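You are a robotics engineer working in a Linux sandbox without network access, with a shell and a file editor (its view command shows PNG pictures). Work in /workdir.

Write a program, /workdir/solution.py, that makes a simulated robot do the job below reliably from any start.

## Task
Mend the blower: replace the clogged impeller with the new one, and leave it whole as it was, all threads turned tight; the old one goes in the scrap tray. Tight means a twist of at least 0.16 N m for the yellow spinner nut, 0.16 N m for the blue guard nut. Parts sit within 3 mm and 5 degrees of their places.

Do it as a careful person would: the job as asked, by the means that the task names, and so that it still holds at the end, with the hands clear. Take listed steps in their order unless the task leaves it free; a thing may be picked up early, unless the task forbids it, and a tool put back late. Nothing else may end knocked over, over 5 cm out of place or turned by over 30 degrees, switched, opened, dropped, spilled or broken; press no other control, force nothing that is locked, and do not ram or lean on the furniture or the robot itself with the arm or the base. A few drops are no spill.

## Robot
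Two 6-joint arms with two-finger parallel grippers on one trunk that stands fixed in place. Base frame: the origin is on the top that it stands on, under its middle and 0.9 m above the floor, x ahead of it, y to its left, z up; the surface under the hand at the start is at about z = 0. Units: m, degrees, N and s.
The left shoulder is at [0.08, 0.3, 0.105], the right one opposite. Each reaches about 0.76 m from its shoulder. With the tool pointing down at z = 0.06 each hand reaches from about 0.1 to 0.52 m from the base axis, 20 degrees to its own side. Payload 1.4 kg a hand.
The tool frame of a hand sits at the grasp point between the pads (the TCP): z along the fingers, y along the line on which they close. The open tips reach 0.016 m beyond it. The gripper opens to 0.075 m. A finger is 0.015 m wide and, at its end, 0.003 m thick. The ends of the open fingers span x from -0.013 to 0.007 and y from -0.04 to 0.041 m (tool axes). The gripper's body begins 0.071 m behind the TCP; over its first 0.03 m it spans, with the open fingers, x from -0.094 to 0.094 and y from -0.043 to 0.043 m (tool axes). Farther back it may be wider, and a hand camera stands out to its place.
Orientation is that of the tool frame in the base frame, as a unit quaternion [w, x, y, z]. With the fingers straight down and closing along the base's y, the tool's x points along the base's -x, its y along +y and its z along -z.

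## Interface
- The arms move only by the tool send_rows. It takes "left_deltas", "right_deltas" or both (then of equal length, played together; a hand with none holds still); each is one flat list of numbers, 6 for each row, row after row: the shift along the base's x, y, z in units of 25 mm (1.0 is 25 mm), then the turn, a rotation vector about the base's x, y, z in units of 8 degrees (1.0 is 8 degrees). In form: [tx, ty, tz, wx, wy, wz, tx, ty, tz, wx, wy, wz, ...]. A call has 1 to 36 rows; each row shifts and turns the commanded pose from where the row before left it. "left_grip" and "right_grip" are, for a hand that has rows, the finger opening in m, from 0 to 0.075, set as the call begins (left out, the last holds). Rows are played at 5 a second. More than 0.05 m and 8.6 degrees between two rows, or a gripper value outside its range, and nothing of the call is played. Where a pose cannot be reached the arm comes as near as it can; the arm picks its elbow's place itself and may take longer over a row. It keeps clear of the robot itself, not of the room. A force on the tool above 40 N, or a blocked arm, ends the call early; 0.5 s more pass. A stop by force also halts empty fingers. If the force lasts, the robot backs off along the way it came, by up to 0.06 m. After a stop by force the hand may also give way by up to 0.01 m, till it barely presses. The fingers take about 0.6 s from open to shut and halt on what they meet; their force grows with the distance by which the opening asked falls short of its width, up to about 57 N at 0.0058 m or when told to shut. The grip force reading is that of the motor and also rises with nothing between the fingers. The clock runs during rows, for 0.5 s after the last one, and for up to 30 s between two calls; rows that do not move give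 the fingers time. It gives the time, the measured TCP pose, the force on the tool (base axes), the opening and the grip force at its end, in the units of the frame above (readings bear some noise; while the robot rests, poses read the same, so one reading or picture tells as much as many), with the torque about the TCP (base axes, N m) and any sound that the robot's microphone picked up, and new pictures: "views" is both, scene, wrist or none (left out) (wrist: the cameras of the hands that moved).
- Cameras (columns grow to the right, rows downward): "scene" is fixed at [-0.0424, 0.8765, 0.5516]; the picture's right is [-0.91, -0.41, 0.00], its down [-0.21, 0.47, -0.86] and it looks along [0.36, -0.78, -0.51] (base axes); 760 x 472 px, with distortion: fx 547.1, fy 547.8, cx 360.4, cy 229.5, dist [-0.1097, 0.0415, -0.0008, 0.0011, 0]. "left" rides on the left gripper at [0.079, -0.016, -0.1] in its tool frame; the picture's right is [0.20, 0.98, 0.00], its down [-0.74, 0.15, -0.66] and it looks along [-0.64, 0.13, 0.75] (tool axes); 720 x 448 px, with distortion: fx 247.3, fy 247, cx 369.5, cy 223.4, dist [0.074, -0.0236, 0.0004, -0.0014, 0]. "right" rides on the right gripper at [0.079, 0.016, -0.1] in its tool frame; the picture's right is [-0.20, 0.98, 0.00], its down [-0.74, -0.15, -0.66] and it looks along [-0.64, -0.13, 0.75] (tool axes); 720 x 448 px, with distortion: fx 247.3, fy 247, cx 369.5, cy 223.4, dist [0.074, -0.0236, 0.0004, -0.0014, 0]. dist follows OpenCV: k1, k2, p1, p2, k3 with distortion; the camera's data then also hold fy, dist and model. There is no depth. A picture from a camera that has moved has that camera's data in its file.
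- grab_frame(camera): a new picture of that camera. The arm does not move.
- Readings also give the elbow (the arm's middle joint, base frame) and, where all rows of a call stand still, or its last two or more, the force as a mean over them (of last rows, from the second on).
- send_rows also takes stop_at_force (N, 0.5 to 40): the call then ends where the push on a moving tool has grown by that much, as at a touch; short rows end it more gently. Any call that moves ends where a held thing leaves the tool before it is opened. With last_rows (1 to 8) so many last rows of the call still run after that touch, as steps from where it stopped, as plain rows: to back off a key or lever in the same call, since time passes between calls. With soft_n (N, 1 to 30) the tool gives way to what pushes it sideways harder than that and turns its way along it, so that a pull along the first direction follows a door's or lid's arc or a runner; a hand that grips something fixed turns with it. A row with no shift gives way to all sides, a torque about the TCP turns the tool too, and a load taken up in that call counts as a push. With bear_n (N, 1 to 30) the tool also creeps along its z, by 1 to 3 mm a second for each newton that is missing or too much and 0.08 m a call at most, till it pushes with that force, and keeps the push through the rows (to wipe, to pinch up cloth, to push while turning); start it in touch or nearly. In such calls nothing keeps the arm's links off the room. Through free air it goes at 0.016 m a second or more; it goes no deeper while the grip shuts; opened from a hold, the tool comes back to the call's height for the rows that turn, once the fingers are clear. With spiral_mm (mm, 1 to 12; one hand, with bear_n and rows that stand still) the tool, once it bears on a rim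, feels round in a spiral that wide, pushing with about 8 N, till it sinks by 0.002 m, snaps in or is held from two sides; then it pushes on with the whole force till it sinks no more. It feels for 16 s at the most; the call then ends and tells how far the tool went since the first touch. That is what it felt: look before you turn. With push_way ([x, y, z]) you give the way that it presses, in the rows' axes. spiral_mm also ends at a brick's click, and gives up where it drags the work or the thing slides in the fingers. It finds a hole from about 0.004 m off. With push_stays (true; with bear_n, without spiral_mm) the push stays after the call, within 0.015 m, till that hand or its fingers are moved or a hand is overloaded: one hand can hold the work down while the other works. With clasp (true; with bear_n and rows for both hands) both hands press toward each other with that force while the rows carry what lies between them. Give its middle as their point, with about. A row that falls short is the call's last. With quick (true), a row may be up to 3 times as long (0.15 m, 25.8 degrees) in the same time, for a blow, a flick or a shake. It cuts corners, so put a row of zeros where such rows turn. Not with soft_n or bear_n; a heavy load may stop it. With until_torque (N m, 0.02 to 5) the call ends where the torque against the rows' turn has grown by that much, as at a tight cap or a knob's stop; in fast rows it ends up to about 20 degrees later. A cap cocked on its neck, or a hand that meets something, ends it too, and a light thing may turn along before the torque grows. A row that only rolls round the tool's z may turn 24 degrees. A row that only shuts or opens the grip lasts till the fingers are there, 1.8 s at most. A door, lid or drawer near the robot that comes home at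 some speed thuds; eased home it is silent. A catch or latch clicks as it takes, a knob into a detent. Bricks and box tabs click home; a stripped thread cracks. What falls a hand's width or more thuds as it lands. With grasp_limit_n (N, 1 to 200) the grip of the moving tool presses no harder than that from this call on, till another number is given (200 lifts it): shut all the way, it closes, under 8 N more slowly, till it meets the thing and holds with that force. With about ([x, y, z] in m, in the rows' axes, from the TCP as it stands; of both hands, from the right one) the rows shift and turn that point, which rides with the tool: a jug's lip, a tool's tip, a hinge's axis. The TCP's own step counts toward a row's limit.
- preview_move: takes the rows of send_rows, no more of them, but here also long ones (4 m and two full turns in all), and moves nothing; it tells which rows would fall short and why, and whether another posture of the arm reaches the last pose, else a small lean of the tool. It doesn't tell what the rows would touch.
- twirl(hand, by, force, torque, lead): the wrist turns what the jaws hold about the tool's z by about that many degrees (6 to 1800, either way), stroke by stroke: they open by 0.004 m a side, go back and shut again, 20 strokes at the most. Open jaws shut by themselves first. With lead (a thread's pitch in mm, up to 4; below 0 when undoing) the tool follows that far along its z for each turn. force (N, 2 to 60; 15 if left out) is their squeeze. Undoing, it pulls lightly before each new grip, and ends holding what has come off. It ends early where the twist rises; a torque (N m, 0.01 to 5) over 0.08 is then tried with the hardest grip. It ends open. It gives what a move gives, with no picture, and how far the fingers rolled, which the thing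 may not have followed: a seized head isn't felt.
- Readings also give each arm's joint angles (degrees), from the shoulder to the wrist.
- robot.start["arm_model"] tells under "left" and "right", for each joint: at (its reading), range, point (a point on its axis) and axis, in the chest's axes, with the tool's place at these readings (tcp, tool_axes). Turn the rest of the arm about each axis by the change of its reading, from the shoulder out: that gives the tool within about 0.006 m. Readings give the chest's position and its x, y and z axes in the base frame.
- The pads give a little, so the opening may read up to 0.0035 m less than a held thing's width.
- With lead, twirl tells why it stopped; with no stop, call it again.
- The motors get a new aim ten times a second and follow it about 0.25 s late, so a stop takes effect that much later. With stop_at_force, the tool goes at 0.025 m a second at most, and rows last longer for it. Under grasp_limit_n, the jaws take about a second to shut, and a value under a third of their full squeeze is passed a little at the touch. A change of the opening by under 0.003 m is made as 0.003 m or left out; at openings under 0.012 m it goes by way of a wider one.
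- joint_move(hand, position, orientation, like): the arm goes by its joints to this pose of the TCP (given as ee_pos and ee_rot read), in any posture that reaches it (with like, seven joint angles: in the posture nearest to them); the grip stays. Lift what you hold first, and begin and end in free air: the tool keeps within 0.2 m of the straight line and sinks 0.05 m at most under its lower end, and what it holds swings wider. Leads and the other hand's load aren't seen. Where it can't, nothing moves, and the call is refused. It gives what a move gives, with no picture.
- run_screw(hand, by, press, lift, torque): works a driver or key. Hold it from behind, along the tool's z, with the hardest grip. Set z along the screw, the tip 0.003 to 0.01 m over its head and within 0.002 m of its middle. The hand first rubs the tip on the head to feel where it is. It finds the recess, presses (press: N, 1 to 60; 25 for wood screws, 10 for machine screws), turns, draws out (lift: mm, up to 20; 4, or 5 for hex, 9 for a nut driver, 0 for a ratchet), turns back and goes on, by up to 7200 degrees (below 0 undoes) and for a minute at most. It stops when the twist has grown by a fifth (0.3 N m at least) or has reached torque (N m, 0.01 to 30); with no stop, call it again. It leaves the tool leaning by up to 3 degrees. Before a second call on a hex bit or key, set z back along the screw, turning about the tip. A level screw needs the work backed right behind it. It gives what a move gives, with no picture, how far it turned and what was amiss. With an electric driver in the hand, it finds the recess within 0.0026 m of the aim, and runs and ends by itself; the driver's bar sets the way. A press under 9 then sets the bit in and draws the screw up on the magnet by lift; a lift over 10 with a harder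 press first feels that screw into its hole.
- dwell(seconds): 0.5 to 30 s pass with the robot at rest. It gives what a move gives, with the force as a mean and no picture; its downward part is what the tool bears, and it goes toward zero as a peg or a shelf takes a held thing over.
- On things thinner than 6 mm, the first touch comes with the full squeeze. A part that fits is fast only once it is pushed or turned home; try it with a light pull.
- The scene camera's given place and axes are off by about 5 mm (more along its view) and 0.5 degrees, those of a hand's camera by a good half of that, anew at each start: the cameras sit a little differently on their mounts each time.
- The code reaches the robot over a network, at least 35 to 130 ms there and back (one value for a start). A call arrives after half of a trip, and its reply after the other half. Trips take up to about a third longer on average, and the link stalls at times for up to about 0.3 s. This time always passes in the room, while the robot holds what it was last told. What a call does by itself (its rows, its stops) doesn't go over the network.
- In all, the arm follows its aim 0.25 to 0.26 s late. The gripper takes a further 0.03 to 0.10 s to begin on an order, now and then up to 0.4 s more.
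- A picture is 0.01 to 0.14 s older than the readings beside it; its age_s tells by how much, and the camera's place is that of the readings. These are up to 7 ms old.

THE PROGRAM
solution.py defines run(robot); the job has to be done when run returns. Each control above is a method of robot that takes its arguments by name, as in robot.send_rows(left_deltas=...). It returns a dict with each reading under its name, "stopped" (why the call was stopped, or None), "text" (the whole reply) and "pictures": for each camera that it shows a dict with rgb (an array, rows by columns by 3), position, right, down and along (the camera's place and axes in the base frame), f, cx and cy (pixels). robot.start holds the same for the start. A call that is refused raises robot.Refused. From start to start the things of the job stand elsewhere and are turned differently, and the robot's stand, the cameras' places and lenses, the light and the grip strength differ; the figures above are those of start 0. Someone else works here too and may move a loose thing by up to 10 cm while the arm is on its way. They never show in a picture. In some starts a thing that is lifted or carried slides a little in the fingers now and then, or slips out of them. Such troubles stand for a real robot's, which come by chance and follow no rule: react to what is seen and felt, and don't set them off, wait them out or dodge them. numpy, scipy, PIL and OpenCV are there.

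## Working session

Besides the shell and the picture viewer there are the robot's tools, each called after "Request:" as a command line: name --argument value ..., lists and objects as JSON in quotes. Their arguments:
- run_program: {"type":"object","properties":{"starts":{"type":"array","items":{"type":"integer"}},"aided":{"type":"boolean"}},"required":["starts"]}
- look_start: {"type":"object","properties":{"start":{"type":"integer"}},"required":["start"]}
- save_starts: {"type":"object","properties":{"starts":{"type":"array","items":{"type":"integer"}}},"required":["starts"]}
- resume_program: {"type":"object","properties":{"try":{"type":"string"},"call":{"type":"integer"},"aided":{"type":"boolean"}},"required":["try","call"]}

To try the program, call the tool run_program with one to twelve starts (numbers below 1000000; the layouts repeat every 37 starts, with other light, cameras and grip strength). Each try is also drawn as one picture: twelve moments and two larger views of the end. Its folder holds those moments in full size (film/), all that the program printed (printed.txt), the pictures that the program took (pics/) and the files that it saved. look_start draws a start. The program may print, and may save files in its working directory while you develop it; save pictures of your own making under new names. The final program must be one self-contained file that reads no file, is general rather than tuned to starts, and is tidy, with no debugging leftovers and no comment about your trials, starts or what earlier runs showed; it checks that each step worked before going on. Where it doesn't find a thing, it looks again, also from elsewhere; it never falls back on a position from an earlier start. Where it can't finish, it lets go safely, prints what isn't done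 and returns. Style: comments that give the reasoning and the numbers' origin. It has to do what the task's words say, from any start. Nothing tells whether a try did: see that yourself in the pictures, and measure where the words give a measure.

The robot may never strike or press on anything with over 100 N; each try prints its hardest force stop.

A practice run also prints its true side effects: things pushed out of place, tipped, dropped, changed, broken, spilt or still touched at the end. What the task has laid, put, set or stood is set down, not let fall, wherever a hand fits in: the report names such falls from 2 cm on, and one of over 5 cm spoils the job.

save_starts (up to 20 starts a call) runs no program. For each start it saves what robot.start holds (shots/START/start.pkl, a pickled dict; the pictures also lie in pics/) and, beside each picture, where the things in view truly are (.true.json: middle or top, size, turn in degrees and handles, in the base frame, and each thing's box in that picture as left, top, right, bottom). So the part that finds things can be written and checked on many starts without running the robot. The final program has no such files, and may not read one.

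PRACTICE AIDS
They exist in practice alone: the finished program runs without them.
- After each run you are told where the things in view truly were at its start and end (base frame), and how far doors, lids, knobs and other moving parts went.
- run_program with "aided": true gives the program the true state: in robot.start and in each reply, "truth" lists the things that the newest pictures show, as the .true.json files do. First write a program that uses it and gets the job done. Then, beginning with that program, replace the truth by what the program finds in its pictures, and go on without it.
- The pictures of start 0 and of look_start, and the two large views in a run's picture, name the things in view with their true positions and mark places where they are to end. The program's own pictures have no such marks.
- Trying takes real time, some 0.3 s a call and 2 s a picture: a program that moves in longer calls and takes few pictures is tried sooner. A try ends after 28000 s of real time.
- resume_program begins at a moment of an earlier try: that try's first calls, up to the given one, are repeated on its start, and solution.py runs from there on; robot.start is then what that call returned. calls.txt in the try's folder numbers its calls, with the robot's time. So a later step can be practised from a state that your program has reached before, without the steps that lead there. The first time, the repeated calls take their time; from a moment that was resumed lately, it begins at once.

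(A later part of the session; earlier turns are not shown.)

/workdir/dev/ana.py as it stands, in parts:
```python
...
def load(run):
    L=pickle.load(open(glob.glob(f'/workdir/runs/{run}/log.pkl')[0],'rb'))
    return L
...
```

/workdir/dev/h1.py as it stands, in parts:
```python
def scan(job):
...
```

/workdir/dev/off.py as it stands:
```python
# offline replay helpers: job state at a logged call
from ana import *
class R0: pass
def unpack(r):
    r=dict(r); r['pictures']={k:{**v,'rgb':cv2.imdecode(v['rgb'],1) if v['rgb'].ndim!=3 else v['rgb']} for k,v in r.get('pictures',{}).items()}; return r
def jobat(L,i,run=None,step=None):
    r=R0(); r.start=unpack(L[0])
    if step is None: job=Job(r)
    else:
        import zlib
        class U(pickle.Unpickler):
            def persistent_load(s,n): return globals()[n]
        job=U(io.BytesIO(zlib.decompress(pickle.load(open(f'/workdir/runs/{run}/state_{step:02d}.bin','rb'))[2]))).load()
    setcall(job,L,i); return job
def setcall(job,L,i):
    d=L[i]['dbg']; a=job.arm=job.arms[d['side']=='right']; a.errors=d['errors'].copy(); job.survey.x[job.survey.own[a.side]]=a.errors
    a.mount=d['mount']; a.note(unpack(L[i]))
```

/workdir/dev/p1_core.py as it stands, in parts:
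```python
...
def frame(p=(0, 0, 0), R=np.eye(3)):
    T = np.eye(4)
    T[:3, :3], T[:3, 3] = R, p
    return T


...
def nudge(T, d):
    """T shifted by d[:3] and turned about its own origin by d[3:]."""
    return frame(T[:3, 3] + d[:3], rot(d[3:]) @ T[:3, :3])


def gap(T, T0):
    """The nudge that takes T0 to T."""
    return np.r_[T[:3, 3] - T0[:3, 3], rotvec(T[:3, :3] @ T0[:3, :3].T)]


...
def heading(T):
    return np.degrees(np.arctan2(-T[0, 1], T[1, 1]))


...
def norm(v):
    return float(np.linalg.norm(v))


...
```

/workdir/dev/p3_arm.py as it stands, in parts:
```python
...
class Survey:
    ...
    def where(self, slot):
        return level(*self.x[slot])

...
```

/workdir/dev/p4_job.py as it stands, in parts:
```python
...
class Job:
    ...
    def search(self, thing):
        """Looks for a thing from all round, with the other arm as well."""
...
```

```bash
cd /workdir/runs; cat > ../dev/n.sh <<'E'
#!/bin/bash
# n.sh run from to [width]  : compact notes between call numbers
awk -v a=$2 -v b=$3 '/^#/{n=substr($1,2)+0; if(n>=a&&n<=b) print}' /workdir/runs/$1/notes.txt | grep -v -E "${X:-watch blower|obs ok}" | sed -E 's/ t=[0-9]+//; s/ miss / m/; s/  +/ /g' | cut -c1-${4:-150}
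E
chmod +x ../dev/n.sh; grep -E '=====|is_free [TF]' 010_start4/notes.txt | cut -c1-70;  ../dev/n.sh 010_start4 55 82
```

```text
#0 t=0 ===== 0 get_bearings
#10 t=36 ===== 1 look_round
#15 t=56 ===== 2 take_nut blue nut
#47 t=139      is_free True rise 6.07 [3.6 3.3]
#49 t=144 ===== screw on
#82 t=177      is_free False rise 6.05 [0.9 1.5]
#166 t=349 ===== loosen
#195 t=385 ===== end
#55 settle<line_up r [259.3 -17.7 146.7] y139 l15 m[0.0 -0.2 0.6 0.1 -0.1 0.0] F [-0.7 -1.0 0.5] Mz -0.04 w23.0 
#56 settle<line_up r [258.4 -18.0 144.5] y139 l15 m[-0.9 -0.6 -1.6 -0.1 0.1 0.1] F [-1.3 -0.2 -0.3] Mz 0.02 w23.0 
#57 settle<line_up r [259.3 -16.1 146.6] y139 l15 m[0.0 1.4 0.5 0.1 0.0 0.2] F [-1.3 -2.2 -1.7] Mz 0.00 w23.0 
#58 observe<watch r [258.6 -15.1 146.8] y139 l15 m[-0.6 2.4 0.7 0.1 0.1 0.1] F [-1.0 -1.6 -1.2] Mz -0.04 w23.0 P 
#58 held share 0.39 n 11 chi 2 [-6.0 0.4 1.7 0.1 -4.1 0.0] to seat [0.5 1.5 12.2 0.0 0.1 -133.7] tilt 0.1 est-truth [2.0 3.0 -3.3] yaw 139/-63 tilt 0
#59 travel<line_up r [258.6 -15.1 145.9] y139 l15 m[0.4 1.4 0.8 0.1 -0.0 0.2] F [0.6 -0.2 0.3] Mz -0.01 w23.0 
#60 settle<line_up r [257.9 -16.4 144.9] y139 l15 m[-0.3 0.1 -0.2 -0.2 0.1 0.1] F [2.1 3.3 0.9] Mz -0.02 w23.0 
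#61 observe<watch r [257.1 -16.0 144.7] y139 l15 m[-1.1 0.5 -0.4 -0.2 0.3 0.1] F [1.5 1.5 0.7] Mz 0.03 w23.0 P 
#61 held share 0.31 n 9 chi 1 [-3.8 0.4 -0.2 0.2 -0.2 -0.1] to seat [-1.4 0.6 10.1 -0.4 -0.2 -133.7] tilt 0.3 est-truth [2.4 3.0 -2.4] yaw 139/-63 til
#62 travel<line_up r [257.5 -16.6 144.5] y138 l15 m[-1.0 -0.1 -0.6 -0.2 0.2 -0.2] F [0.9 0.4 1.1] Mz -0.01 w23.0 
#63 settle<line_up r [258.3 -15.3 145.8] y138 l15 m[-0.1 1.2 0.7 0.0 0.0 -0.1] F [0.6 0.1 0.1] Mz 0.04 w23.0 
#64 settle<line_up r [258.6 -16.9 144.3] y139 l15 m[0.2 -0.5 -0.8 -0.2 0.1 0.1] F [0.3 -0.2 0.6] Mz 0.00 w23.0 
#65 settle<line_up r [257.3 -16.1 144.2] y139 l15 m[-1.2 0.4 -0.9 -0.2 0.0 0.3] F [-0.6 0.5 0.4] Mz 0.01 w23.0 
#66 observe<watch r [257.0 -15.6 144.6] y139 l15 m[-1.5 0.9 -0.5 -0.2 0.2 0.3] F [0.3 -0.0 -0.1] Mz 0.00 w23.0 P 
#66 held share 0.42 n 13 chi 1 [-2.1 0.4 0.6 0.2 0.5 -0.1] to seat [-1.4 0.7 10.0 -0.3 -0.2 -133.6] tilt 0.3 est-truth [2.2 3.4 -0.5] yaw 139/-64 tilt
#67 travel<line_up r [257.9 -15.9 144.9] y139 l15 m[-0.5 0.4 -0.2 -0.1 -0.0 0.3] F [-0.5 -1.0 -1.2] Mz 0.01 w23.0 
#68 settle<line_up r [258.2 -16.7 144.6] y138 l15 m[-0.2 -0.4 -0.5 0.3 -0.0 -0.1] F [-0.1 1.3 -0.3] Mz 0.02 w23.0 
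#69 settle<line_up r [258.6 -15.6 145.8] y139 l15 m[0.2 0.7 0.7 0.4 -0.1 0.1] F [-1.2 -0.9 -1.2] Mz -0.01 w23.0 
#70 settle<line_up r [258.1 -15.6 144.7] y139 l15 m[-0.3 0.7 -0.4 -0.1 -0.0 0.1] F [1.2 0.8 0.6] Mz 0.03 w23.0 
#71 observe<watch r [257.5 -15.1 145.2] y139 l15 m[-0.8 1.2 0.1 -0.1 0.1 0.1] F [0.7 0.7 0.5] Mz 0.01 w23.0 P 
#71 held share 0.43 n 13 chi 1 [-2.0 0.3 0.6 0.2 1.3 -0.1] to seat [-0.9 1.3 10.6 -0.1 -0.1 -133.8] tilt 0.1 est-truth [2.8 2.9 -0.9] yaw 139/-64 tilt
#72 line_up<start_thread r [257.9 -17.3 143.0] y139 l15 m[-0.7 -1.0 -1.1 -0.2 0.1 0.1] F [1.2 1.4 0.8] Mz 0.00 w23.0 
#73 lower<start_thread r [258.4 -17.5 141.7] y138 l15 m[-0.1 -1.2 -0.9 -0.2 0.1 -0.0] F [1.5 1.4 0.3] Mz 0.00 w23.0 
#74 lower<start_thread r [258.4 -17.2 141.3] y139 l15 m[-0.2 -1.5 0.2 -0.3 0.1 0.0] F [0.4 1.7 3.2] Mz -0.02 w23.0 
#75 lower<start_thread r [257.5 -16.5 140.9] y139 l15 m[-1.2 -1.2 1.3 -0.4 0.1 0.2] F [0.4 1.7 6.5] Mz -0.02 w23.0 
#76 lower<start_thread r [258.0 -16.8 140.7] y139 l15 m[-1.2 -1.6 2.6 -0.5 0.1 0.2] F [1.4 2.1 9.2] Mz -0.05 w23.0 
#77 start_thread<screw_on r [257.1 -16.1 141.1] y138 l15 m[-2.0 -0.9 3.0 -0.5 0.2 0.1] F [1.2 1.7 8.7] Mz -0.01 w23.0 P 
#77 held share 0.33 n 10 chi 1 [-2.4 0.5 1.0 0.2 -0.3 -0.1] to seat [-1.6 0.2 6.5 -0.2 -0.2 -133.8] tilt 0.2 est-truth [3.4 2.8 -1.0] yaw 138/-64 tilt
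#78 stroke<start_thread r [261.1 -15.1 141.2] y97 l15 m[1.3 0.7 2.2 0.4 -0.4 0.5] F [1.1 2.0 5.4] Mz 0.02 w23.0 
#79 stroke<start_thread r [261.2 -17.9 140.0] y-23 l15 m[-0.4 0.2 1.3 0.0 -0.0 0.3] F [-3.4 -4.2 -0.5] Mz 0.01 w23.0 P 
#80 is_free<start_thread r [261.0 -17.8 140.5] y-23 l15 m[-0.5 0.4 -1.5 -0.1 0.1 0.2] F [-2.8 -2.8 -5.0] Mz -0.03 w23.0 P 
#81 is_free<start_thread r [260.7 -18.0 141.4] y-23 l15 m[-0.9 0.2 -2.5 -0.4 0.3 0.3] F [-2.4 -2.8 -8.6] Mz 0.00 w23.0 P 
#82 is_free<start_thread r [260.8 -18.1 140.5] y-23 l15 m[-0.7 0.1 0.6 -0.2 0.1 0.3] F [3.2 3.4 6.5] Mz 0.03 w23.0 
#82 is_free False rise 6.05 [0.9 1.5]
```

```bash
cd /workdir/runs; grep -E 'screw_on|tighten|<hook' 010_start4/notes.txt | grep -E 'stroke<(screw_on|tighten|hook)' | sed -E 's/ t=[0-9]+//; s/stroke<//; s/ r \[[^]]*\]//; s/ l[0-9]+ miss \[([^ ]+ ){5}/ /; s/\] F/ F/; s/w2.....//' | cut -c1-110 | paste - - 
```

```text
#84 screw_on y-29 0.6 F [4.5 4.0 2.9] Mz 0.06 	#87 screw_on y-29 0.2 F [-0.5 -4.0 -4.5] Mz 0.03 
#89 screw_on y-29 0.4 F [-0.5 -4.7 0.1] Mz 0.07 	#92 screw_on y-29 0.2 F [-4.9 -6.2 -2.6] Mz 0.05 
#94 screw_on y-29 0.1 F [3.6 1.6 3.6] Mz 0.05 	#98 screw_on y-29 0.2 F [-1.9 -4.8 0.2] Mz 0.06 
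#102 screw_on y-29 0.5 F [2.5 -2.3 -3.5] Mz 0.05 	#105 screw_on y-29 0.5 F [-1.3 -4.7 -5.2] Mz 0.08 
#107 screw_on y-29 0.6 F [0.5 -1.8 2.3] Mz 0.07 	#109 screw_on y-29 0.3 F [0.2 -1.0 -1.0] Mz 0.03 
#111 screw_on y-29 0.5 F [-1.4 -2.6 -0.4] Mz 0.05 	#114 screw_on y-29 0.4 F [0.0 0.9 3.8] Mz 0.04 
#118 screw_on y24 53.6 F [0.3 -2.5 -0.2] Mz -0.03 stopped in row 20 (right hand): the torque grew by the amoun	#119 tighten y22 1.0 F [-1.0 -3.7 0.0] Mz 0.09 
#120 tighten y20 1.5 F [1.2 -4.0 0.0] Mz 0.06  	#121 tighten y17 1.3 F [-0.4 -2.9 0.1] Mz 0.10 
#122 tighten y14 1.4 F [-0.5 -3.0 0.8] Mz 0.11 	#123 tighten y11 1.6 F [0.1 -4.0 -0.0] Mz 0.13 
#124 tighten y8 1.5 F [1.9 0.3 2.7] Mz 0.14  	#125 tighten y5 1.8 F [0.6 -0.3 1.1] Mz 0.16 
#126 tighten y2 2.0 F [0.9 -0.7 3.1] Mz 0.18 	#127 tighten y-1 2.0 F [1.2 -1.4 1.1] Mz 0.21 
#128 tighten y-4 2.0 F [0.7 -1.3 0.6] Mz 0.24  	#129 tighten y-7 2.1 F [-1.0 -3.6 -0.1] Mz 0.23 
#130 tighten y-9 2.5 F [3.1 0.1 2.5] Mz 0.26 	#131 tighten y-12 2.4 F [3.0 1.2 2.6] Mz 0.31 
#132 tighten y-15 2.6 F [2.3 -0.5 0.5] Mz 0.35  	#133 tighten y-18 3.0 F [-0.4 -2.9 0.0] Mz 0.36 
#134 tighten y-21 3.1 F [0.7 -2.9 0.3] Mz 0.43 	#135 tighten y-23 3.3 F [-0.2 -3.7 -0.0] Mz 0.44 
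#139 screw_on y138 166.8 F [-1.5 -0.1 0.3] Mz -0.13 stopped in row 4 (right hand): the torque grew by the amou	#140 tighten y137 2.6 F [0.3 0.2 2.6] Mz 0.16  
#141 tighten y136 4.1 F [2.0 0.8 2.6] Mz 0.44 	#142 tighten y133 4.6 F [1.7 -0.1 1.5] Mz 0.53 
#143 tighten y130 4.8 F [-0.1 -3.1 0.2] Mz 0.56 	#144 tighten y128 5.0 F [-0.7 -2.6 0.1] Mz 0.61  
#145 tighten y125 5.4 F [3.9 2.9 3.5] Mz 0.61 	#146 tighten y122 5.6 F [0.8 0.1 0.0] Mz 0.70 
#147 tighten y119 5.7 F [2.1 1.9 2.7] Mz 0.69 	#148 tighten y116 5.8 F [0.4 -0.8 1.7] Mz 0.70  
#149 tighten y114 6.3 F [0.5 -0.4 0.1] Mz 0.74 	#150 tighten y111 6.1 F [0.4 -0.7 1.3] Mz 0.71 
#151 tighten y107 5.7 F [0.7 -0.6 0.8] Mz 0.69 	#152 tighten y104 5.3 F [3.1 2.5 4.8] Mz 0.59  
#153 tighten y101 5.1 F [0.4 -0.7 1.7] Mz 0.58 	#154 tighten y96 3.6 F [1.2 1.4 3.4] Mz 0.38 
#155 tighten y93 3.0 F [2.1 2.3 3.3] Mz 0.19 	#156 tighten y90 3.9 F [3.3 2.6 4.1] Mz 0.33  
#157 tighten y88 4.3 F [0.8 -0.0 -0.0] Mz 0.47 	#158 tighten y86 5.2 F [2.5 1.6 2.5] Mz 0.57 
#159 tighten y84 6.1 F [1.7 2.4 2.6] Mz 0.72 	#160 tighten y81 6.9 F [0.8 -1.2 0.3] Mz 0.87  
#161 tighten y79 7.1 F [0.4 -0.9 0.9] Mz 0.87 	#162 tighten y76 7.5 F [1.5 -0.8 1.3] Mz 0.93 
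#172 hook y-28 -1.4 F [-3.1 -2.8 -6.9] Mz -0.30 	#173 hook y-27 -1.9 F [0.6 1.0 -1.1] Mz -0.47 
#174 hook y-25 -1.9 F [0.9 2.5 -0.2] Mz -0.45 	#175 hook y-21 -0.2 F [2.4 3.0 0.3] Mz -0.15 
#176 hook y-19 -0.5 F [1.3 0.7 -3.2] Mz -0.12 	#177 hook y-17 -0.1 F [0.6 2.4 -1.0] Mz -0.18 
#178 hook y-15 -0.3 F [1.3 2.9 0.1] Mz -0.15 	#179 hook y-13 -0.3 F [0.6 1.3 -0.8] Mz -0.16 
#180 hook y-11 -0.1 F [3.3 5.4 1.5] Mz -0.18 	#181 hook y-10 -1.3 F [0.6 2.6 -0.3] Mz -0.35 
#182 hook y-9 -2.0 F [1.9 3.7 0.6] Mz -0.51 	#183 hook y-7 -2.2 F [-0.9 0.0 -2.5] Mz -0.58 
#184 hook y-4 -0.7 F [0.3 1.6 -1.0] Mz -0.19 	#185 hook y-2 -0.6 F [-1.0 0.2 -3.1] Mz -0.16 
#186 hook y1 -0.2 F [1.7 4.8 0.3] Mz -0.17 	#187 hook y3 -0.0 F [0.6 1.8 -0.1] Mz -0.16 
#188 hook y5 -0.4 F [0.9 2.9 2.0] Mz -0.19 	#189 hook y7 -0.2 F [-0.1 1.7 1.3] Mz -0.18 
#190 hook y9 -0.0 F [1.8 4.7 3.0] Mz -0.14 	#191 hook y11 0.1 F [0.4 2.7 -1.5] Mz -0.12 
#192 hook y13 0.3 F [2.2 5.5 2.6] Mz -0.12 	#193 hook y15 0.1 F [1.3 4.3 2.7] Mz -0.09 
#194 hook y17 0.3 F [0.4 5.0 0.3] Mz -0.10 	#195 hook y19 0.3 F [0.5 4.3 -0.4] Mz -0.11 
```

```bash
cd /workdir/dev; cat > t.py <<'E'
from ana import *
L=load('010_start4')
def nut(r,near):
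    t=[t for t in r.get('truth',[]) if 'blue' in t['name'] and 'centre' in t]
    t=[x for x in t if norm(np.array(x['centre'][:2])-near)<.03]
    return t[0] if t else None
o=[]
for i,r in enumerate(L):
    if 'dbg' in r and r.get('pictures') and (i<18 and i>15 or i>112):
        t=nut(r,r['dbg']['pose'][:2,3])
        if t: o.append('%d hand %.0f nut %.0f Mz %.2f sq %.0f'%(i,heading(r['dbg']['pose']),t['yaw'],r['right_moment'][2],r['right_gripper_force']))
print(' | '.join(o)); print([ (i,l) for i,r in enumerate(L) for l in r['text'].split('\n') if 'heard' in l])
print(L[118]['text'].split('\n')[-1]); print([k for k in L[120] if 'mean' in k or 'moment' in k])
E
python3 t.py; grep -E '=====|is_free [TF]' ../runs/010_start34/notes.txt | cut -c1-70 | paste - -; grep -E 'stroke<(tighten|hook)|stopped' ../runs/010_start34/notes.txt | sed -E 's/ t=[0-9]+//; s/stroke<//; s/ r \[[^]]*\]//; s/ l[0-9]+ miss \[([^ ]+ ){5}/ /; s/\] F \[[^]]*\]//; s/w2.....//' | cut -c1-40 | paste - - - -
```

```text
16 hand -29 nut -87 Mz 0.01 sq 0 | 17 hand -30 nut -87 Mz -0.03 sq 0 | 115 hand 139 nut -74 Mz -0.04 sq 0 | 120 hand 20 nut 169 Mz 0.06 sq 59 | 124 hand 8 nut 159 Mz 0.14 sq 59 | 128 hand -4 nut 150 Mz 0.24 sq 59 | 132 hand -15 nut 141 Mz 0.35 sq 59 | 136 hand 139 nut 133 Mz -0.05 sq 0 | 140 hand 137 nut 132 Mz 0.16 sq 59 | 144 hand 128 nut 123 Mz 0.61 sq 59 | 148 hand 116 nut 114 Mz 0.70 sq 59 | 152 hand 104 nut 110 Mz 0.59 sq 59 | 156 hand 90 nut 109 Mz 0.33 sq 59 | 160 hand 81 nut 107 Mz 0.87 sq 59 | 166 hand 70 nut 101 Mz -0.01 sq 0 | 167 hand -28 nut 101 Mz 0.03 sq 0 | 168 hand -28 nut 101 Mz -0.01 sq 0
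[]
stopped in row 20 (right hand): the torque grew by the amount asked; the commanded pose is now the measured one
['left_mean force', 'left_moment', 'right_mean force', 'right_moment']
#0 t=0 ===== 0 get_bearings	#11 t=39 ===== 1 look_round
#16 t=60 ===== 2 take_nut blue nut	#64 t=161      is_free False rise 5.66 [0.3 0.6]
#70 t=169      is_free False rise 5.94 [0.1 0.6]	#75 t=176      is_free True rise 6.22 [3.1 2.9]
#93 t=198 ===== screw on	#132 t=238      is_free True rise 6.22 [5.6 8.8]
#159 t=268      is_free False rise 6.22 [-0.8 1.6]	#256 t=440 ===== loosen
#286 t=475 ===== end	
#237 screw_on y18 51.3 Mz -0.06 stopped 	#238 tighten y17 1.5 Mz 0.08 	#239 tighten y16 2.0 Mz 0.18 	#240 tighten y14 2.1 Mz 0.14 
#241 tighten y12 1.8 Mz 0.12 	#242 tighten y10 2.1 Mz 0.14 	#243 tighten y8 2.0 Mz 0.16 	#244 tighten y6 1.9 Mz 0.15 
#245 tighten y4 2.4 Mz 0.21 	#246 tighten y2 2.5 Mz 0.21 	#247 tighten y0 2.6 Mz 0.19 	#248 tighten y-1 2.8 Mz 0.23 
#249 tighten y-3 2.8 Mz 0.27 	#250 tighten y-6 2.6 Mz 0.23 	#251 tighten y-7 2.8 Mz 0.24 	#252 tighten y-9 3.0 Mz 0.34 
#263 hook y-24 0.4 Mz -0.11 	#264 hook y-22 0.1 Mz -0.10 	#265 hook y-21 -0.1 Mz -0.11 	#266 hook y-18 0.1 Mz -0.06 
#267 hook y-16 0.3 Mz -0.06 	#268 hook y-14 0.3 Mz -0.09 	#269 hook y-12 0.4 Mz -0.04 	#270 hook y-10 0.5 Mz -0.08 
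#271 hook y-8 0.5 Mz -0.07 	#272 hook y-6 0.3 Mz -0.07 	#273 hook y-4 0.6 Mz -0.08 	#274 hook y-2 0.0 Mz -0.06 
#275 hook y-0 0.4 Mz -0.06 	#276 hook y2 -0.1 Mz -0.10 	#277 hook y4 0.6 Mz 0.02 	#278 hook y6 0.4 Mz -0.06 
#279 hook y8 0.6 Mz -0.02 	#280 hook y10 0.3 Mz -0.02 	#281 hook y12 0.5 Mz -0.01 	#282 hook y14 0.7 Mz -0.05 
#283 hook y16 0.5 Mz -0.03 	#284 hook y18 0.6 Mz -0.02 	#285 hook y20 0.6 Mz -0.08 	#286 hook y22 0.5 Mz -0.04 
```

```bash
cd /workdir/runs; sed -E 's/.*\|//' 010_start0/scan.txt | head -2 | cut -c1-700; grep -c . 010_start0/scan.txt; grep -E 'stroke<unscrew' 010_start0/notes.txt | wc -l; tail -32 010_start0/notes.txt | grep -E '^#' | grep -v 'watch bl' | cut -c1-170
```

```text
 left hand would fall short: row 13, 14, 15, 16, 17, 18, 19, 20 (row 13: the arm would meet the robot's body; short by 0.004 m and 0.0 degrees; no clear posture reaches the last pose from here)
 left hand would fall short: row 11, 12, 13, 14, 15, 16, 17, 18, 19, 20 (row 11: the arm would meet the robot's body; short by 0.008 m and 0.0 degrees; no clear posture reaches the last pose from here)
70
16
#65 t=152 stroke<regrip l [205.8 185.4 143.2] y-110 l10 miss [-0.7 -0.1 4.6 0.2 -0.2 0.2] F [0.7 -0.4 1.0] Mz 0.04 w41.5 P 
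#65 t=152      obs ok share 0.59 n 184 chi 1 [1.1 1.6 -0.0 -0.0 -0.0 -0.4] [274.2 115.3 -45.4 0.0]
#66 t=153 settle<regrip l [204.1 184.3 139.9] y-111 l10 miss [-1.2 -0.8 1.3 -0.1 0.2 -0.2] F [1.9 -0.6 2.3] Mz -0.07 w41.5  
#67 t=154 settle<regrip l [205.2 185.8 138.6] y-110 l10 miss [-0.2 0.7 0.0 -0.0 -0.0 0.1] F [-0.7 -0.3 0.9] Mz 0.02 w41.5  
#68 t=157 stroke<unscrew l [204.2 184.2 143.1] y45 l10 miss [-1.2 -0.9 4.0 0.2 0.1 -0.2] F [0.4 0.6 -2.4] Mz -0.06 w23.8  
#69 t=159 stroke<regrip l [204.5 185.3 142.8] y-110 l10 miss [-0.8 0.2 3.8 0.1 0.1 0.3] F [-0.9 0.3 -0.8] Mz 0.06 w41.8 P 
#69 t=159      obs ok share 0.59 n 181 chi 2 [0.2 2.2 0.1 0.0 -0.0 -0.4] [273.7 114.4 -45.0 0.0]
#70 t=160 settle<regrip l [203.7 181.9 140.9] y-111 l10 miss [-0.6 -1.8 1.9 -0.2 -0.3 -0.3] F [1.1 -0.6 -0.4] Mz -0.01 w41.8  
#71 t=161 settle<regrip l [203.6 183.0 139.4] y-110 l10 miss [-0.7 -0.7 0.4 0.2 -0.1 0.2] F [-1.5 1.0 -1.2] Mz -0.01 w41.8  
#72 t=164 stroke<unscrew l [204.3 183.2 144.6] y45 l10 miss [0.0 -0.5 5.1 -0.1 0.2 -0.4] F [-1.0 1.4 -1.4] Mz 0.00 w24.4  
#73 t=166 stroke<regrip l [203.5 184.6 145.0] y-110 l10 miss [-0.9 0.9 5.5 0.1 0.0 0.3] F [-0.2 1.6 -1.8] Mz 0.03 w42.3 P heard: thud
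#73 t=166      obs ok share 0.56 n 174 chi 0 [0.3 0.1 -0.1 0.0 -0.0 -0.1] [273.5 114.6 -44.9 0.0]
#74 t=167 settle<regrip l [204.0 183.5 140.6] y-111 l10 miss [-0.2 -0.3 1.1 0.1 -0.1 -0.1] F [-0.9 0.3 1.3] Mz 0.00 w42.3  
#75 t=170 stroke<unscrew l [202.5 184.1 145.6] y45 l10 miss [-1.6 0.3 5.7 0.0 0.2 -0.2] F [-1.4 -0.5 -1.3] Mz -0.02 w0.0  
#76 t=171 holding<unscrew l [202.7 184.2 145.5] y45 l10 miss [-1.4 0.4 5.6 0.0 0.2 -0.1] F [0.0 -0.3 0.3] Mz 0.02 w42.3  
#76 t=171 Traceback (most recent call last):
```

```bash
cd /workdir/runs; X='watch blower' ../dev/n.sh 010_start0 16 62 135 | sed -E 's/share.*chi [0-9]+ \[[^]]*\]//; s/<unscrew//;s/<regrip//' | awk '/obs/{printf " %s %s %s",$4,$5,$6; next}{printf "\n%s",$0}' | cut -c1-150; python3 - <<'E'
import re
rows={}
for l in open('/workdir/runs/010_start0/scan.txt'):
    h,t=l.split('|',1); _,b,z,turn,lean=h.split(); m=re.search(r'\(row (\d+): ([^;]*)',t)
    rows.setdefault((b,z,lean),[]).append('%s:%s'%(turn,'ok' if not m else '%.2f%s'%(.28-.01*(int(m[1])-1),'B' if 'body' in m[2] else '('+m[2][:22]+')')))
print()
for k,v in rows.items(): print(k,' '.join(v))
E
```

```text
#16 travel<approach l [224.2 195.5 193.2] y-110 l20 m[0.8 -0.5 0.2 0.1 0.0 0.5] F [0.7 -1.4 0.8] Mz 0.00 w42.0 P  [285.5 120.4 -50.5
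#16 watch blue nut True est-truth [1.5 -0.6 -85.0] yaw -50/-51 tilt 0
#17 travel<approach l [223.7 195.6 154.8] y-110 l12 m[0.6 -0.4 -0.2 -0.0 -0.2 0.2] F [0.0 -0.6 0.3] Mz -0.01 w42.0 P  [285.1 120.4 -50.5
#17 watch blue nut True est-truth [1.1 -0.6 -85.0] yaw -50/-51 tilt 0
#18 approach l [222.9 195.5 133.4] y-110 l10 m[0.2 -0.5 0.4 0.1 -0.0 0.2] F [-0.1 -0.2 0.9] Mz 0.00 w42.0 
#19 stroke l [223.0 196.4 133.4] y45 l10 m[0.2 0.3 -0.1 0.4 -0.2 -0.6] F [0.3 1.9 1.1] Mz -0.06 w23.8 
#20 stroke l [224.6 195.4 133.9] y-110 l10 m[1.8 -0.6 0.5 0.0 -0.3 0.2] F [-1.2 0.7 -1.7] Mz 0.02 w41.8 P  [285.1 120.0 -50.6
#21 settle l [223.4 195.5 134.0] y-111 l10 m[0.4 -0.3 0.6 0.1 0.2 -0.2] F [0.4 -0.9 0.1] Mz 0.01 w41.8 
#22 stroke l [223.4 196.7 134.1] y45 l10 m[0.5 0.9 0.2 0.4 -0.1 -0.4] F [2.2 -0.6 1.6] Mz -0.04 w24.1 
#23 stroke l [223.1 195.7 135.1] y-110 l10 m[0.1 -0.1 1.2 0.1 -0.3 0.2] F [1.6 -1.2 1.0] Mz 0.02 w42.3 P  [284.6 119.9 -50.7
#24 settle l [222.4 195.0 133.9] y-111 l10 m[-0.2 -0.7 -0.0 0.1 0.0 -0.2] F [1.1 -0.3 1.5] Mz 0.01 w42.3 
#25 stroke l [223.5 196.5 134.8] y45 l10 m[0.9 0.8 0.5 0.4 -0.2 -0.4] F [1.5 -1.4 -3.3] Mz -0.04 w24.1 
#26 stroke l [223.2 196.0 135.9] y-110 l10 m[0.6 0.2 1.6 0.1 -0.1 0.1] F [0.7 -0.7 1.1] Mz 0.02 w42.3 P  [284.5 120.2 -50.8
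#27 settle l [221.9 195.4 134.1] y-110 l10 m[-0.6 -0.7 -0.2 0.2 -0.0 0.0] F [0.8 -0.9 1.2] Mz 0.00 w42.3 
#28 stroke l [223.0 196.6 134.9] y45 l10 m[0.5 0.5 0.2 0.4 -0.1 -0.4] F [0.6 2.8 -4.7] Mz -0.06 w23.8 
#29 stroke l [223.2 196.2 136.1] y-110 l10 m[0.7 0.2 1.4 0.1 -0.1 0.3] F [-0.9 0.6 -0.6] Mz 0.01 w41.8 P  [284.4 120.1 -50.6
#30 settle l [222.1 194.5 135.4] y-111 l10 m[-0.1 -1.4 0.7 0.0 0.1 -0.1] F [1.3 0.1 0.0] Mz 0.02 w41.8 
#31 settle l [221.1 195.6 134.7] y-111 l10 m[-1.1 -0.3 -0.1 -0.0 0.2 -0.2] F [0.8 0.4 0.3] Mz 0.03 w41.8 
#32 stroke l [221.3 195.7 135.3] y45 l10 m[-0.8 -0.1 0.2 0.3 0.2 -0.4] F [0.0 1.6 -3.9] Mz -0.08 w24.6 
#33 stroke l [222.4 195.7 137.2] y-110 l10 m[0.3 -0.2 2.0 -0.0 0.1 0.2] F [-1.0 0.1 -1.2] Mz -0.01 w41.5 P  [283.9 120.1 -50.0
#34 settle l [219.8 194.2 135.8] y-110 l10 m[-1.1 -1.1 0.7 0.1 0.0 0.0] F [1.4 -0.5 0.4] Mz -0.06 w41.5 
#35 settle l [220.1 194.7 135.2] y-110 l10 m[-0.8 -0.6 0.1 0.1 0.0 0.1] F [-0.6 -0.3 1.2] Mz 0.01 w41.5 
#36 stroke l [220.2 195.0 136.1] y45 l10 m[-0.7 -0.2 0.5 0.1 0.3 -0.4] F [1.4 0.6 -7.4] Mz -0.04 w23.2 
#37 stroke l [221.4 195.2 137.6] y-110 l10 m[0.4 -0.1 2.0 -0.1 0.0 0.2] F [1.2 0.2 0.4] Mz 0.03 w42.3 P  [282.7 119.1 -49.7
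#38 settle l [217.1 192.6 135.4] y-111 l10 m[-2.1 -1.2 -0.2 0.1 0.1 -0.2] F [1.4 -0.2 0.8] Mz 0.01 w42.3 
#39 settle l [218.4 193.3 136.3] y-110 l10 m[-0.9 -0.5 0.7 -0.1 0.0 0.0] F [-0.8 0.1 -0.6] Mz 0.03 w42.3 
#40 stroke l [218.9 194.2 136.9] y45 l10 m[-0.4 0.4 0.8 0.4 -0.1 -0.5] F [-0.3 2.9 -3.1] Mz -0.02 w24.6 
#41 stroke l [219.0 193.6 139.4] y-110 l10 m[-0.2 -0.2 3.4 0.1 -0.1 0.3] F [-0.6 0.4 -1.8] Mz 0.04 w41.8 P  [281.6 118.4 -49.2
#42 settle l [215.3 191.9 135.7] y-111 l10 m[-2.3 -0.8 -0.3 0.2 0.1 -0.2] F [1.7 -0.6 1.1] Mz 0.02 w41.8 
#43 settle l [217.2 192.3 135.9] y-111 l10 m[-0.4 -0.4 -0.1 0.0 -0.2 -0.1] F [-0.1 -0.6 -1.0] Mz 0.01 w41.8 
#44 stroke l [216.8 192.3 137.7] y45 l10 m[-0.8 -0.3 1.2 0.2 0.3 -0.3] F [-1.8 2.1 -8.0] Mz -0.07 w23.2 
#45 stroke l [217.4 192.9 139.2] y-110 l10 m[-0.2 0.3 2.7 0.1 -0.3 0.2] F [2.5 -0.2 1.3] Mz 0.04 w42.3 P  [279.9 117.5 -48.4
#46 settle l [212.8 189.3 136.8] y-111 l10 m[-2.1 -1.5 0.3 0.2 0.1 -0.4] F [1.2 0.3 1.1] Mz -0.03 w42.3 
#47 settle l [214.6 190.2 136.7] y-110 l10 m[-0.3 -0.5 0.3 -0.2 0.3 0.1] F [-1.0 1.2 -2.2] Mz -0.03 w42.3 
#48 stroke l [214.3 190.7 138.3] y45 l10 m[-0.6 -0.1 1.4 -0.0 0.3 -0.4] F [0.0 0.5 -7.5] Mz -0.07 w24.6 
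#49 stroke l [214.6 190.3 140.4] y-110 l10 m[-0.3 -0.5 3.5 0.1 -0.2 0.1] F [1.0 -0.8 1.0] Mz 0.03 w41.8 P  [278.8 116.9 -47.7
#50 settle l [210.3 188.3 137.0] y-111 l10 m[-2.5 -1.1 0.1 -0.0 0.2 -0.2] F [1.3 0.2 1.2] Mz 0.01 w41.8 
#51 settle l [212.4 188.4 137.2] y-111 l10 m[-0.4 -1.0 0.3 0.0 0.1 -0.0] F [-1.5 -0.6 -0.6] Mz 0.05 w41.8 
#52 stroke l [212.2 189.2 139.4] y45 l10 m[-0.6 -0.2 2.1 0.1 0.5 -0.4] F [-3.8 0.1 -9.7] Mz -0.07 w23.2 
#53 stroke l [213.1 189.2 141.2] y-110 l10 m[0.3 -0.2 3.9 -0.2 -0.3 0.3] F [1.7 -1.3 1.1] Mz 0.02 w42.3 P  [277.1 116.5 -46.9
#54 settle l [206.5 187.0 137.3] y-111 l10 m[-3.5 -0.9 0.0 0.4 0.4 -0.5] F [0.8 -0.7 1.2] Mz -0.02 w42.3 
#55 settle l [209.1 187.8 137.5] y-110 l10 m[-1.0 -0.2 0.1 0.0 0.1 0.1] F [-0.1 -0.5 0.2] Mz 0.04 w42.3 
#56 stroke l [209.7 187.5 139.8] y45 l10 m[-0.4 -0.5 2.0 0.1 0.4 -0.3] F [-3.1 2.2 -8.3] Mz -0.01 w24.6 
#57 stroke l [209.8 187.9 141.3] y-110 l10 m[-0.3 -0.0 3.5 0.1 -0.0 0.3] F [0.0 0.2 -1.1] Mz 0.07 w41.5 P  [276.1 116.0 -46.3
#58 settle l [205.9 185.9 138.4] y-111 l10 m[-2.5 -1.0 0.7 0.1 -0.1 -0.3] F [0.5 0.0 1.3] Mz -0.02 w41.5 
#59 settle l [208.3 186.4 138.1] y-111 l10 m[-0.1 -0.5 0.3 -0.0 -0.2 -0.2] F [0.6 -1.2 1.2] Mz 0.02 w41.5 
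#60 stroke l [208.0 186.9 139.9] y45 l10 m[-0.4 0.0 1.7 0.1 0.1 -0.3] F [-1.2 -0.9 -10.4] Mz -0.10 w23.5 
#61 stroke l [208.0 187.4 142.4] y-110 l10 m[-0.5 0.5 4.2 -0.0 -0.2 0.1] F [0.0 -0.6 -0.4] Mz 0.03 w42.3 P  [274.8 115.3 -45.8
#62 settle l [204.3 183.7 139.2] y-111 l10 m[-2.2 -1.8 1.0 0.0 -0.1 -0.2] F [0.3 0.1 0.3] Mz -0.02 w42.3 

('40', '0.012', '0') 0:0.16B 40:0.12B -40:0.13B 80:0.13B -80:0.12B
('40', '0.012', '10') 0:0.18B 40:0.12B -40:0.14B 80:0.13B -80:0.12B
('40', '0.012', '20') 0:0.19B 40:0.13B -40:0.13B 80:0.13B -80:0.12B
('40', '0.012', '35') 0:0.20B 40:0.14B -40:0.21B 80:0.12B -80:0.14B
('40', '0.03', '0') 0:0.15B 40:0.11B -40:0.12B 80:0.12B -80:0.12B
('40', '0.03', '10') 0:0.17B 40:0.11B -40:0.13B 80:0.13B -80:0.13B
('40', '0.03', '20') 0:0.20B 40:0.12B -40:0.14B 80:0.13B -80:0.13B
('40', '0.03', '35') 0:0.21B 40:0.13B -40:0.12B 80:0.13B -80:0.13B
('40', '0.133', '0') 0:ok 40:0.09(joint 4 at its end (1 ) -40:0.09(joint 4 at its end (1 ) 80:0.11(joint 4 at its end (1 ) -80:0.11(joint 4 at its end (1 )
('40', '0.133', '10') 0:ok 40:ok -40:ok 80:0.11(joint 4 at its end (1 ) -80:0.11(joint 4 at its end (1 )
('40', '0.133', '20') 0:ok 40:ok -40:ok 80:0.13(joint 4 at its end (1 ) -80:0.13(joint 4 at its end (1 )
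('40', '0.133', '35') 0:0.14B 40:0.10(joint 4 at its end (1 ) -40:0.10(joint 4 at its end (1 ) 80:0.17(joint 4 at its end (1 ) -80:0.17(joint 4 at its end (1 )
('-40', '0.03', '0') 0:0.15B 40:0.09B -40:0.12B 80:0.12B -80:0.12B
('-40', '0.03', '20') 0:0.20B 40:0.12B -40:0.14B 80:0.13B -80:0.13B
```

```bash
cd /workdir/dev; cat > t.py <<'E'
from off import *
L=load('010_start0')
for i in (13,14,15,16,17,18,19,20,23,26,29,33,37,41,45,49,53,57,61,65,69,73,76):
    d=L[i]['dbg']; c=L[i]['call'][1]; R=np.reshape(c['left_deltas'],(-1,6))
    print(i,gap(d['tcp'],d['sent'])*([1000]*3+[1]*3),d['q']-d['aim']-d['bias'],np.round(d['aim']),len(R),L[i]['left_ee_pos'][2],round(d['tcp'][2,3],4))
T=L[0]['dbg']['tcp'] if L[0]['dbg']['side']=='left' else frame(L[0]['left_ee_pos'],Rotation.from_quat(np.roll(L[0]['left_ee_rot'],-1)).as_matrix())
for i,r in enumerate(L[1:],1):
    c=r['call'][1]
    if 'left_deltas' in c:
        for d in np.reshape(c['left_deltas'],(-1,6)): T=nudge(T,d*([.025]*3+[8]*3))
        if i in (20,73): print(gap(T,r['dbg']['sent'])*1000)
print(np.reshape(L[61]['call'][1]['left_deltas'],(-1,6)))
E
python3 t.py
```

```text
13 [-0.96 -1.58 -0.6  -0.13 -0.07  0.23] [-0.08 -0.32  0.4  -0.01 -0.09  0.17] [-61.  -4.  91.  82.  90. -72.] 30 0.2056 0.2054
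14 [-0.09 -0.28 -0.52 -0.    0.   -0.19] [ 0.04 -0.09  0.22 -0.12 -0.03 -0.15] [-40.   3.  82.  83.  90.  -0.] 10 0.206 0.206
15 [ 0.94  0.3   1.98 -0.06  0.22  0.18] [-0.28  0.4  -0.9   0.64 -0.2  -0.06] [40.  3. 82. 83. 89. -1.] 15 0.2085 0.2085
16 [ 0.81 -0.52  0.16  0.14  0.02  0.48] [ 0.21  0.28 -0.19 -0.11  0.3   0.64] [ 36. -27. 108.  82.  80. -75.] 15 0.1995 0.1994
17 [ 0.52 -0.36 -0.24 -0.01 -0.21  0.18] [ 0.12 -0.05  0.11 -0.29  0.15  0.29] [ 36. -21. 112.  82.  80. -75.] 3 0.1615 0.1614
18 [ 0.15 -0.5   0.38  0.11 -0.05  0.2 ] [ 0.19  0.12 -0.16  0.    0.13  0.39] [ 36. -17. 114.  80.  80. -75.] 2 0.1402 0.1402
19 [ 0.2   0.3  -0.09  0.44 -0.19 -0.6 ] [ 0.33  0.07 -0.05 -0.02  0.47 -0.29] [ 29. -17. 114.  80.  99.  73.] 10 0.1404 0.1404
20 [ 1.76 -0.61  0.47  0.02 -0.3   0.23] [ 0.01  0.18 -0.23 -0.23  0.21  0.23] [ 36. -17. 114.  80.  80. -75.] 10 0.1404 0.1407
23 [ 0.1  -0.13  1.22  0.06 -0.26  0.23] [ 0.18 -0.11 -0.19  0.06  0.22  0.41] [ 36. -17. 114.  81.  80. -75.] 10 0.1417 0.1419
26 [ 0.65  0.18  1.57  0.1  -0.11  0.13] [-0.03  0.1  -0.42  0.27  0.15  0.1 ] [ 36. -17. 114.  81.  80. -75.] 10 0.1428 0.1427
29 [ 0.7   0.17  1.36  0.06 -0.15  0.3 ] [-0.05  0.06 -0.35  0.16  0.14  0.25] [ 36. -17. 114.  81.  80. -75.] 10 0.1429 0.1429
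33 [ 0.31 -0.18  2.04 -0.02  0.09  0.18] [-0.08  0.2  -0.61  0.46 -0.07  0.11] [ 36. -17. 114.  81.  80. -75.] 10 0.144 0.144
37 [ 0.49 -0.07  2.03 -0.14  0.02  0.23] [-0.18  0.1  -0.54  0.37 -0.12  0.05] [ 37. -17. 114.  81.  80. -74.] 10 0.1445 0.1445
41 [-0.21 -0.23  3.42  0.15 -0.07  0.3 ] [ 0.22  0.11 -0.85  0.68  0.18  0.53] [ 37. -17. 114.  81.  80. -74.] 10 0.1462 0.1463
45 [-0.16  0.21  2.74  0.14 -0.27  0.23] [ 0.22 -0.11 -0.54  0.44  0.3   0.44] [ 38. -17. 114.  81.  80. -73.] 10 0.1461 0.1462
49 [-0.3  -0.51  3.52  0.06 -0.2   0.14] [ 0.32 -0.01 -0.79  0.6   0.19  0.46] [ 39. -17. 114.  81.  80. -72.] 10 0.1472 0.1474
53 [ 0.35 -0.19  3.87 -0.17 -0.3   0.25] [ 0.02 -0.12 -0.81  0.53  0.07  0.27] [ 39. -18. 114.  81.  80. -71.] 10 0.148 0.1482
57 [-0.24 -0.08  3.51  0.08 -0.02  0.31] [ 0.12  0.11 -0.87  0.73  0.09  0.43] [ 40. -18. 114.  81.  80. -70.] 10 0.1483 0.1483
61 [-0.41  0.45  4.24  0.   -0.18  0.15] [ 0.08 -0.12 -0.88  0.84  0.13  0.22] [ 41. -18. 114.  81.  80. -70.] 10 0.1495 0.1495
65 [-0.66 -0.23  4.57  0.24 -0.22  0.21] [ 0.46  0.05 -1.06  0.9   0.36  0.67] [ 41. -18. 114.  81.  80. -69.] 10 0.1502 0.1503
69 [-0.74  0.18  3.8   0.07  0.1   0.26] [ 0.08  0.09 -0.93  0.91  0.    0.35] [ 42. -18. 114.  81.  80. -69.] 10 0.1499 0.1499
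73 [-0.77  0.78  5.57  0.11  0.02  0.29] [ 0.03  0.03 -1.3   1.3   0.09  0.32] [ 42. -18. 114.  81.  80. -68.] 10 0.152 0.1521
76 [-1.3   0.3   5.63  0.03  0.18 -0.1 ] [ 0.08  0.08 -1.34  1.42 -0.08 -0.02] [ 35. -18. 114.  84.  99.  80.] 1 0.1529 0.1529
[ 0.  0.  0. -0.  0. -0.]
[ 0.  0.  0. -0.  0.  0.]
[[ 0.    0.    0.    0.    0.    0.  ]
 [ 0.    0.    0.    0.    0.    0.  ]
 [-0.01  0.02 -0.   -0.03 -0.   -2.44]
 [-0.    0.02 -0.   -0.03 -0.   -2.44]
 [ 0.01  0.02 -0.   -0.03 -0.   -2.44]
 [ 0.01  0.02 -0.   -0.03 -0.   -2.44]
 [ 0.02  0.01 -0.   -0.03 -0.   -2.44]
 [ 0.02  0.   -0.   -0.03 -0.   -2.44]
 [ 0.02 -0.   -0.   -0.03 -0.   -2.43]
 [ 0.02 -0.01 -0.   -0.03  0.   -2.43]]
```

```bash
cd /workdir/runs; for r in 009_start0 009_start34 010_start34 009_start4 010_start4; do echo $r; grep -E 'stroke<regrip|=====|travel<park' $r/notes.txt | sed -E 's/.*=====.*/\//; s/.*travel<park.*miss \[[^ ]+ [^ ]+ ([^ ]+).*/(\1)/; s/.*miss \[[^ ]+ [^ ]+ ([^ ]+).*/\1/' | tr '\n' ' '; echo; done; grep -E 'is_free [TF]' 009_start0/notes.txt | awk '{print $4,$6}' | tr '\n' ' '
```

```text
009_start0
/ / / 0.3 -0.8 -0.2 -0.4 -0.8 -0.8 -1.4 -1.2 -1.3 -1.0 -2.0 -1.9 (-2.9) (-2.3) (-1.7) / -1.4 -0.9 -1.6 -1.5 -2.6 -1.9 -1.4 -1.4 -0.6 -1.3 -0.3 -0.5 -0.2 -1.0 -0.4 (-3.2) (0.2) (-0.2) / (-0.8) (-1.4) (0.3) / -1.0 -1.7 -0.9 -0.5 -0.5 -0.4 -0.2 0.2 (0.2) (0.3) (-0.5) / / 
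009_start34
/ / / -0.7 0.4 0.2 -0.1 0.3 0.3 0.5 0.2 0.6 0.7 0.9 1.3 (-0.7) (0.9) (3.3) / 0.2 0.8 1.0 0.5 1.1 0.9 1.3 0.5 0.2 1.4 1.4 0.9 1.0 0.6 1.3 1.0 0.3 0.6 1.3 1.0 1.6 
010_start34
/ / / -0.9 -1.4 -1.1 -0.7 -0.8 -0.3 -1.1 0.1 -0.3 -0.7 0.6 -0.0 0.3 0.7 0.9 1.6 0.7 1.0 1.3 0.4 0.8 (3.0) (2.5) (1.6) / 0.6 1.4 1.2 1.2 1.8 1.1 1.0 1.3 1.8 0.4 1.5 1.6 0.8 1.2 2.1 1.1 0.7 1.7 1.6 1.5 1.7 / / 
009_start4
/ / / -0.8 -1.6 -0.0 -0.1 -0.9 -0.1 -0.1 0.9 0.0 -0.5 -0.2 -0.4 (-1.4) (0.4) (-0.0) / -0.4 -0.6 -0.7 -1.0 -0.0 -1.0 -0.5 -1.7 -0.9 -0.7 (-3.4) (0.5) (-0.2) / (-1.4) (-1.1) (-0.4) / -0.2 0.1 0.6 0.0 0.3 0.6 0.1 1.0 (0.1) (-0.9) (-1.1) / / / 
010_start4
/ / / 0.6 0.9 -0.2 0.6 0.4 0.3 0.4 1.0 0.8 0.5 0.5 1.4 / -0.2 1.1 0.7 1.3 0.0 0.6 1.9 1.2 0.7 0.2 -0.4 -1.5 -2.0 -0.9 / / 
False 3.26 False 3.72 False 4.19 False 4.65 False 5.12 False 5.59 True 6.05 False 3.20 False 3.60 False 3.99 False 4.39 False 4.79 False 5.19 False 5.59 False 5.99 True 6.39 False 3.33 False 3.99 False 4.66 False 5.32 True 5.99 
```

```bash
cd /workdir/dev; sed -n 60,62p ../runs/010_start0/calls.txt | cut -c1-300; cat > t.py <<'E'
from off import *
for run,side in (('010_start0','left'),('009_start0','left'),('010_start34','right')):
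  L=load(run)
  for name,f in (('r2',lambda R:np.round(R,2)),('r3',lambda R:np.round(R,3)),('dead',lambda R:np.where(np.linalg.norm(R[:,:3],axis=1)[:,None]<.03,R*[0,0,0,1,1,1],R))):
    e=np.zeros(3); o=[]; m=[]
    for i,r in enumerate(L[1:110],1):
        c=r['call'][1]
        if side+'_deltas' in c:
            R=np.reshape(c[side+'_deltas'],(-1,6)); e+=(f(R)-R)[:,:3].sum(0)*25
            if c.get('quick') and c[side+'_grip']>0: o.append(e[2]); m.append(gap(r['dbg']['tcp'],r['dbg']['sent'])[2]*1000)
    print(run,name,np.round(o,1))
  print('meas',np.round(m,1))
E
python3 t.py
```

```text
60 45.7 s preview_move
61 45.8 s preview_move
62 45.9 s preview_move
010_start0 r2 [ 0.2 -0.2 -0.4 -0.9 -1.  -1.3 -1.5 -2.  -2.4 -2.6 -3.1 -3.5 -4.  -4.2 -4.6]
010_start0 r3 [-0.2 -0.1 -0.1 -0.2 -0.2 -0.2 -0.2 -0.2 -0.2 -0.2 -0.2 -0.2 -0.2 -0.2 -0.2]
010_start0 dead [-0.4 -0.8 -1.2 -1.5 -1.9 -2.2 -2.6 -2.9 -3.3 -3.7 -4.  -4.4 -4.7 -5.1 -5.4]
meas [0.5 1.2 1.6 1.4 2.  2.  3.4 2.7 3.5 3.9 3.5 4.2 4.6 3.8 5.6]
009_start0 r2 [ 0.1  0.7  1.5  2.1  2.7  3.   3.1  3.4  2.9  2.7  2.3  1.9  1.3  1.   0.5  0.2 -0.2 -0.9 -1.3]
009_start0 r3 [-0.1 -0.1 -0.1 -0.1 -0.2 -0.2 -0.2 -0.1 -0.2 -0.1 -0.   0.1  0.1  0.1  0.1  0.2  0.1  0.1  0.2]
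009_start0 dead [-0.5 -0.8 -1.2 -1.6 -2.  -2.5 -3.  -3.4 -4.1 -4.5 -4.9 -5.3 -6.  -6.  -6.  -6.  -6.  -6.  -6. ]
meas [ 0.3 -0.8 -0.2 -0.4 -0.8 -0.8 -1.4 -1.2 -1.4 -1.  -2.  -1.9 -1.4 -1.  -1.6 -1.5 -2.6 -1.9 -1.4]
010_start34 r2 [0.4 0.5 0.7 0.8 0.9 1.1 1.3 1.5 1.7 1.9 2.1 2.3 2.5 2.5 2.4 2.7 2.6 2.6 2.6 2.5 2.5]
010_start34 r3 [0.1 0.1 0.1 0.1 0.1 0.1 0.2 0.2 0.2 0.2 0.2 0.2 0.2 0.2 0.2 0.3 0.2 0.2 0.2 0.3 0.2]
010_start34 dead [ 0.1 -0.  -0.1 -0.2 -0.4 -0.5 -0.6 -0.7 -0.8 -0.9 -1.  -1.2 -1.3 -1.4 -1.5 -1.6 -1.7 -1.8 -1.9 -2.1 -2.6]
meas [-0.9 -1.4 -1.1 -0.7 -0.9 -0.4 -1.1  0.1 -0.3 -0.7  0.7 -0.   0.3  0.6  0.8  1.6  0.7  1.   1.2  0.4  0.9]
```

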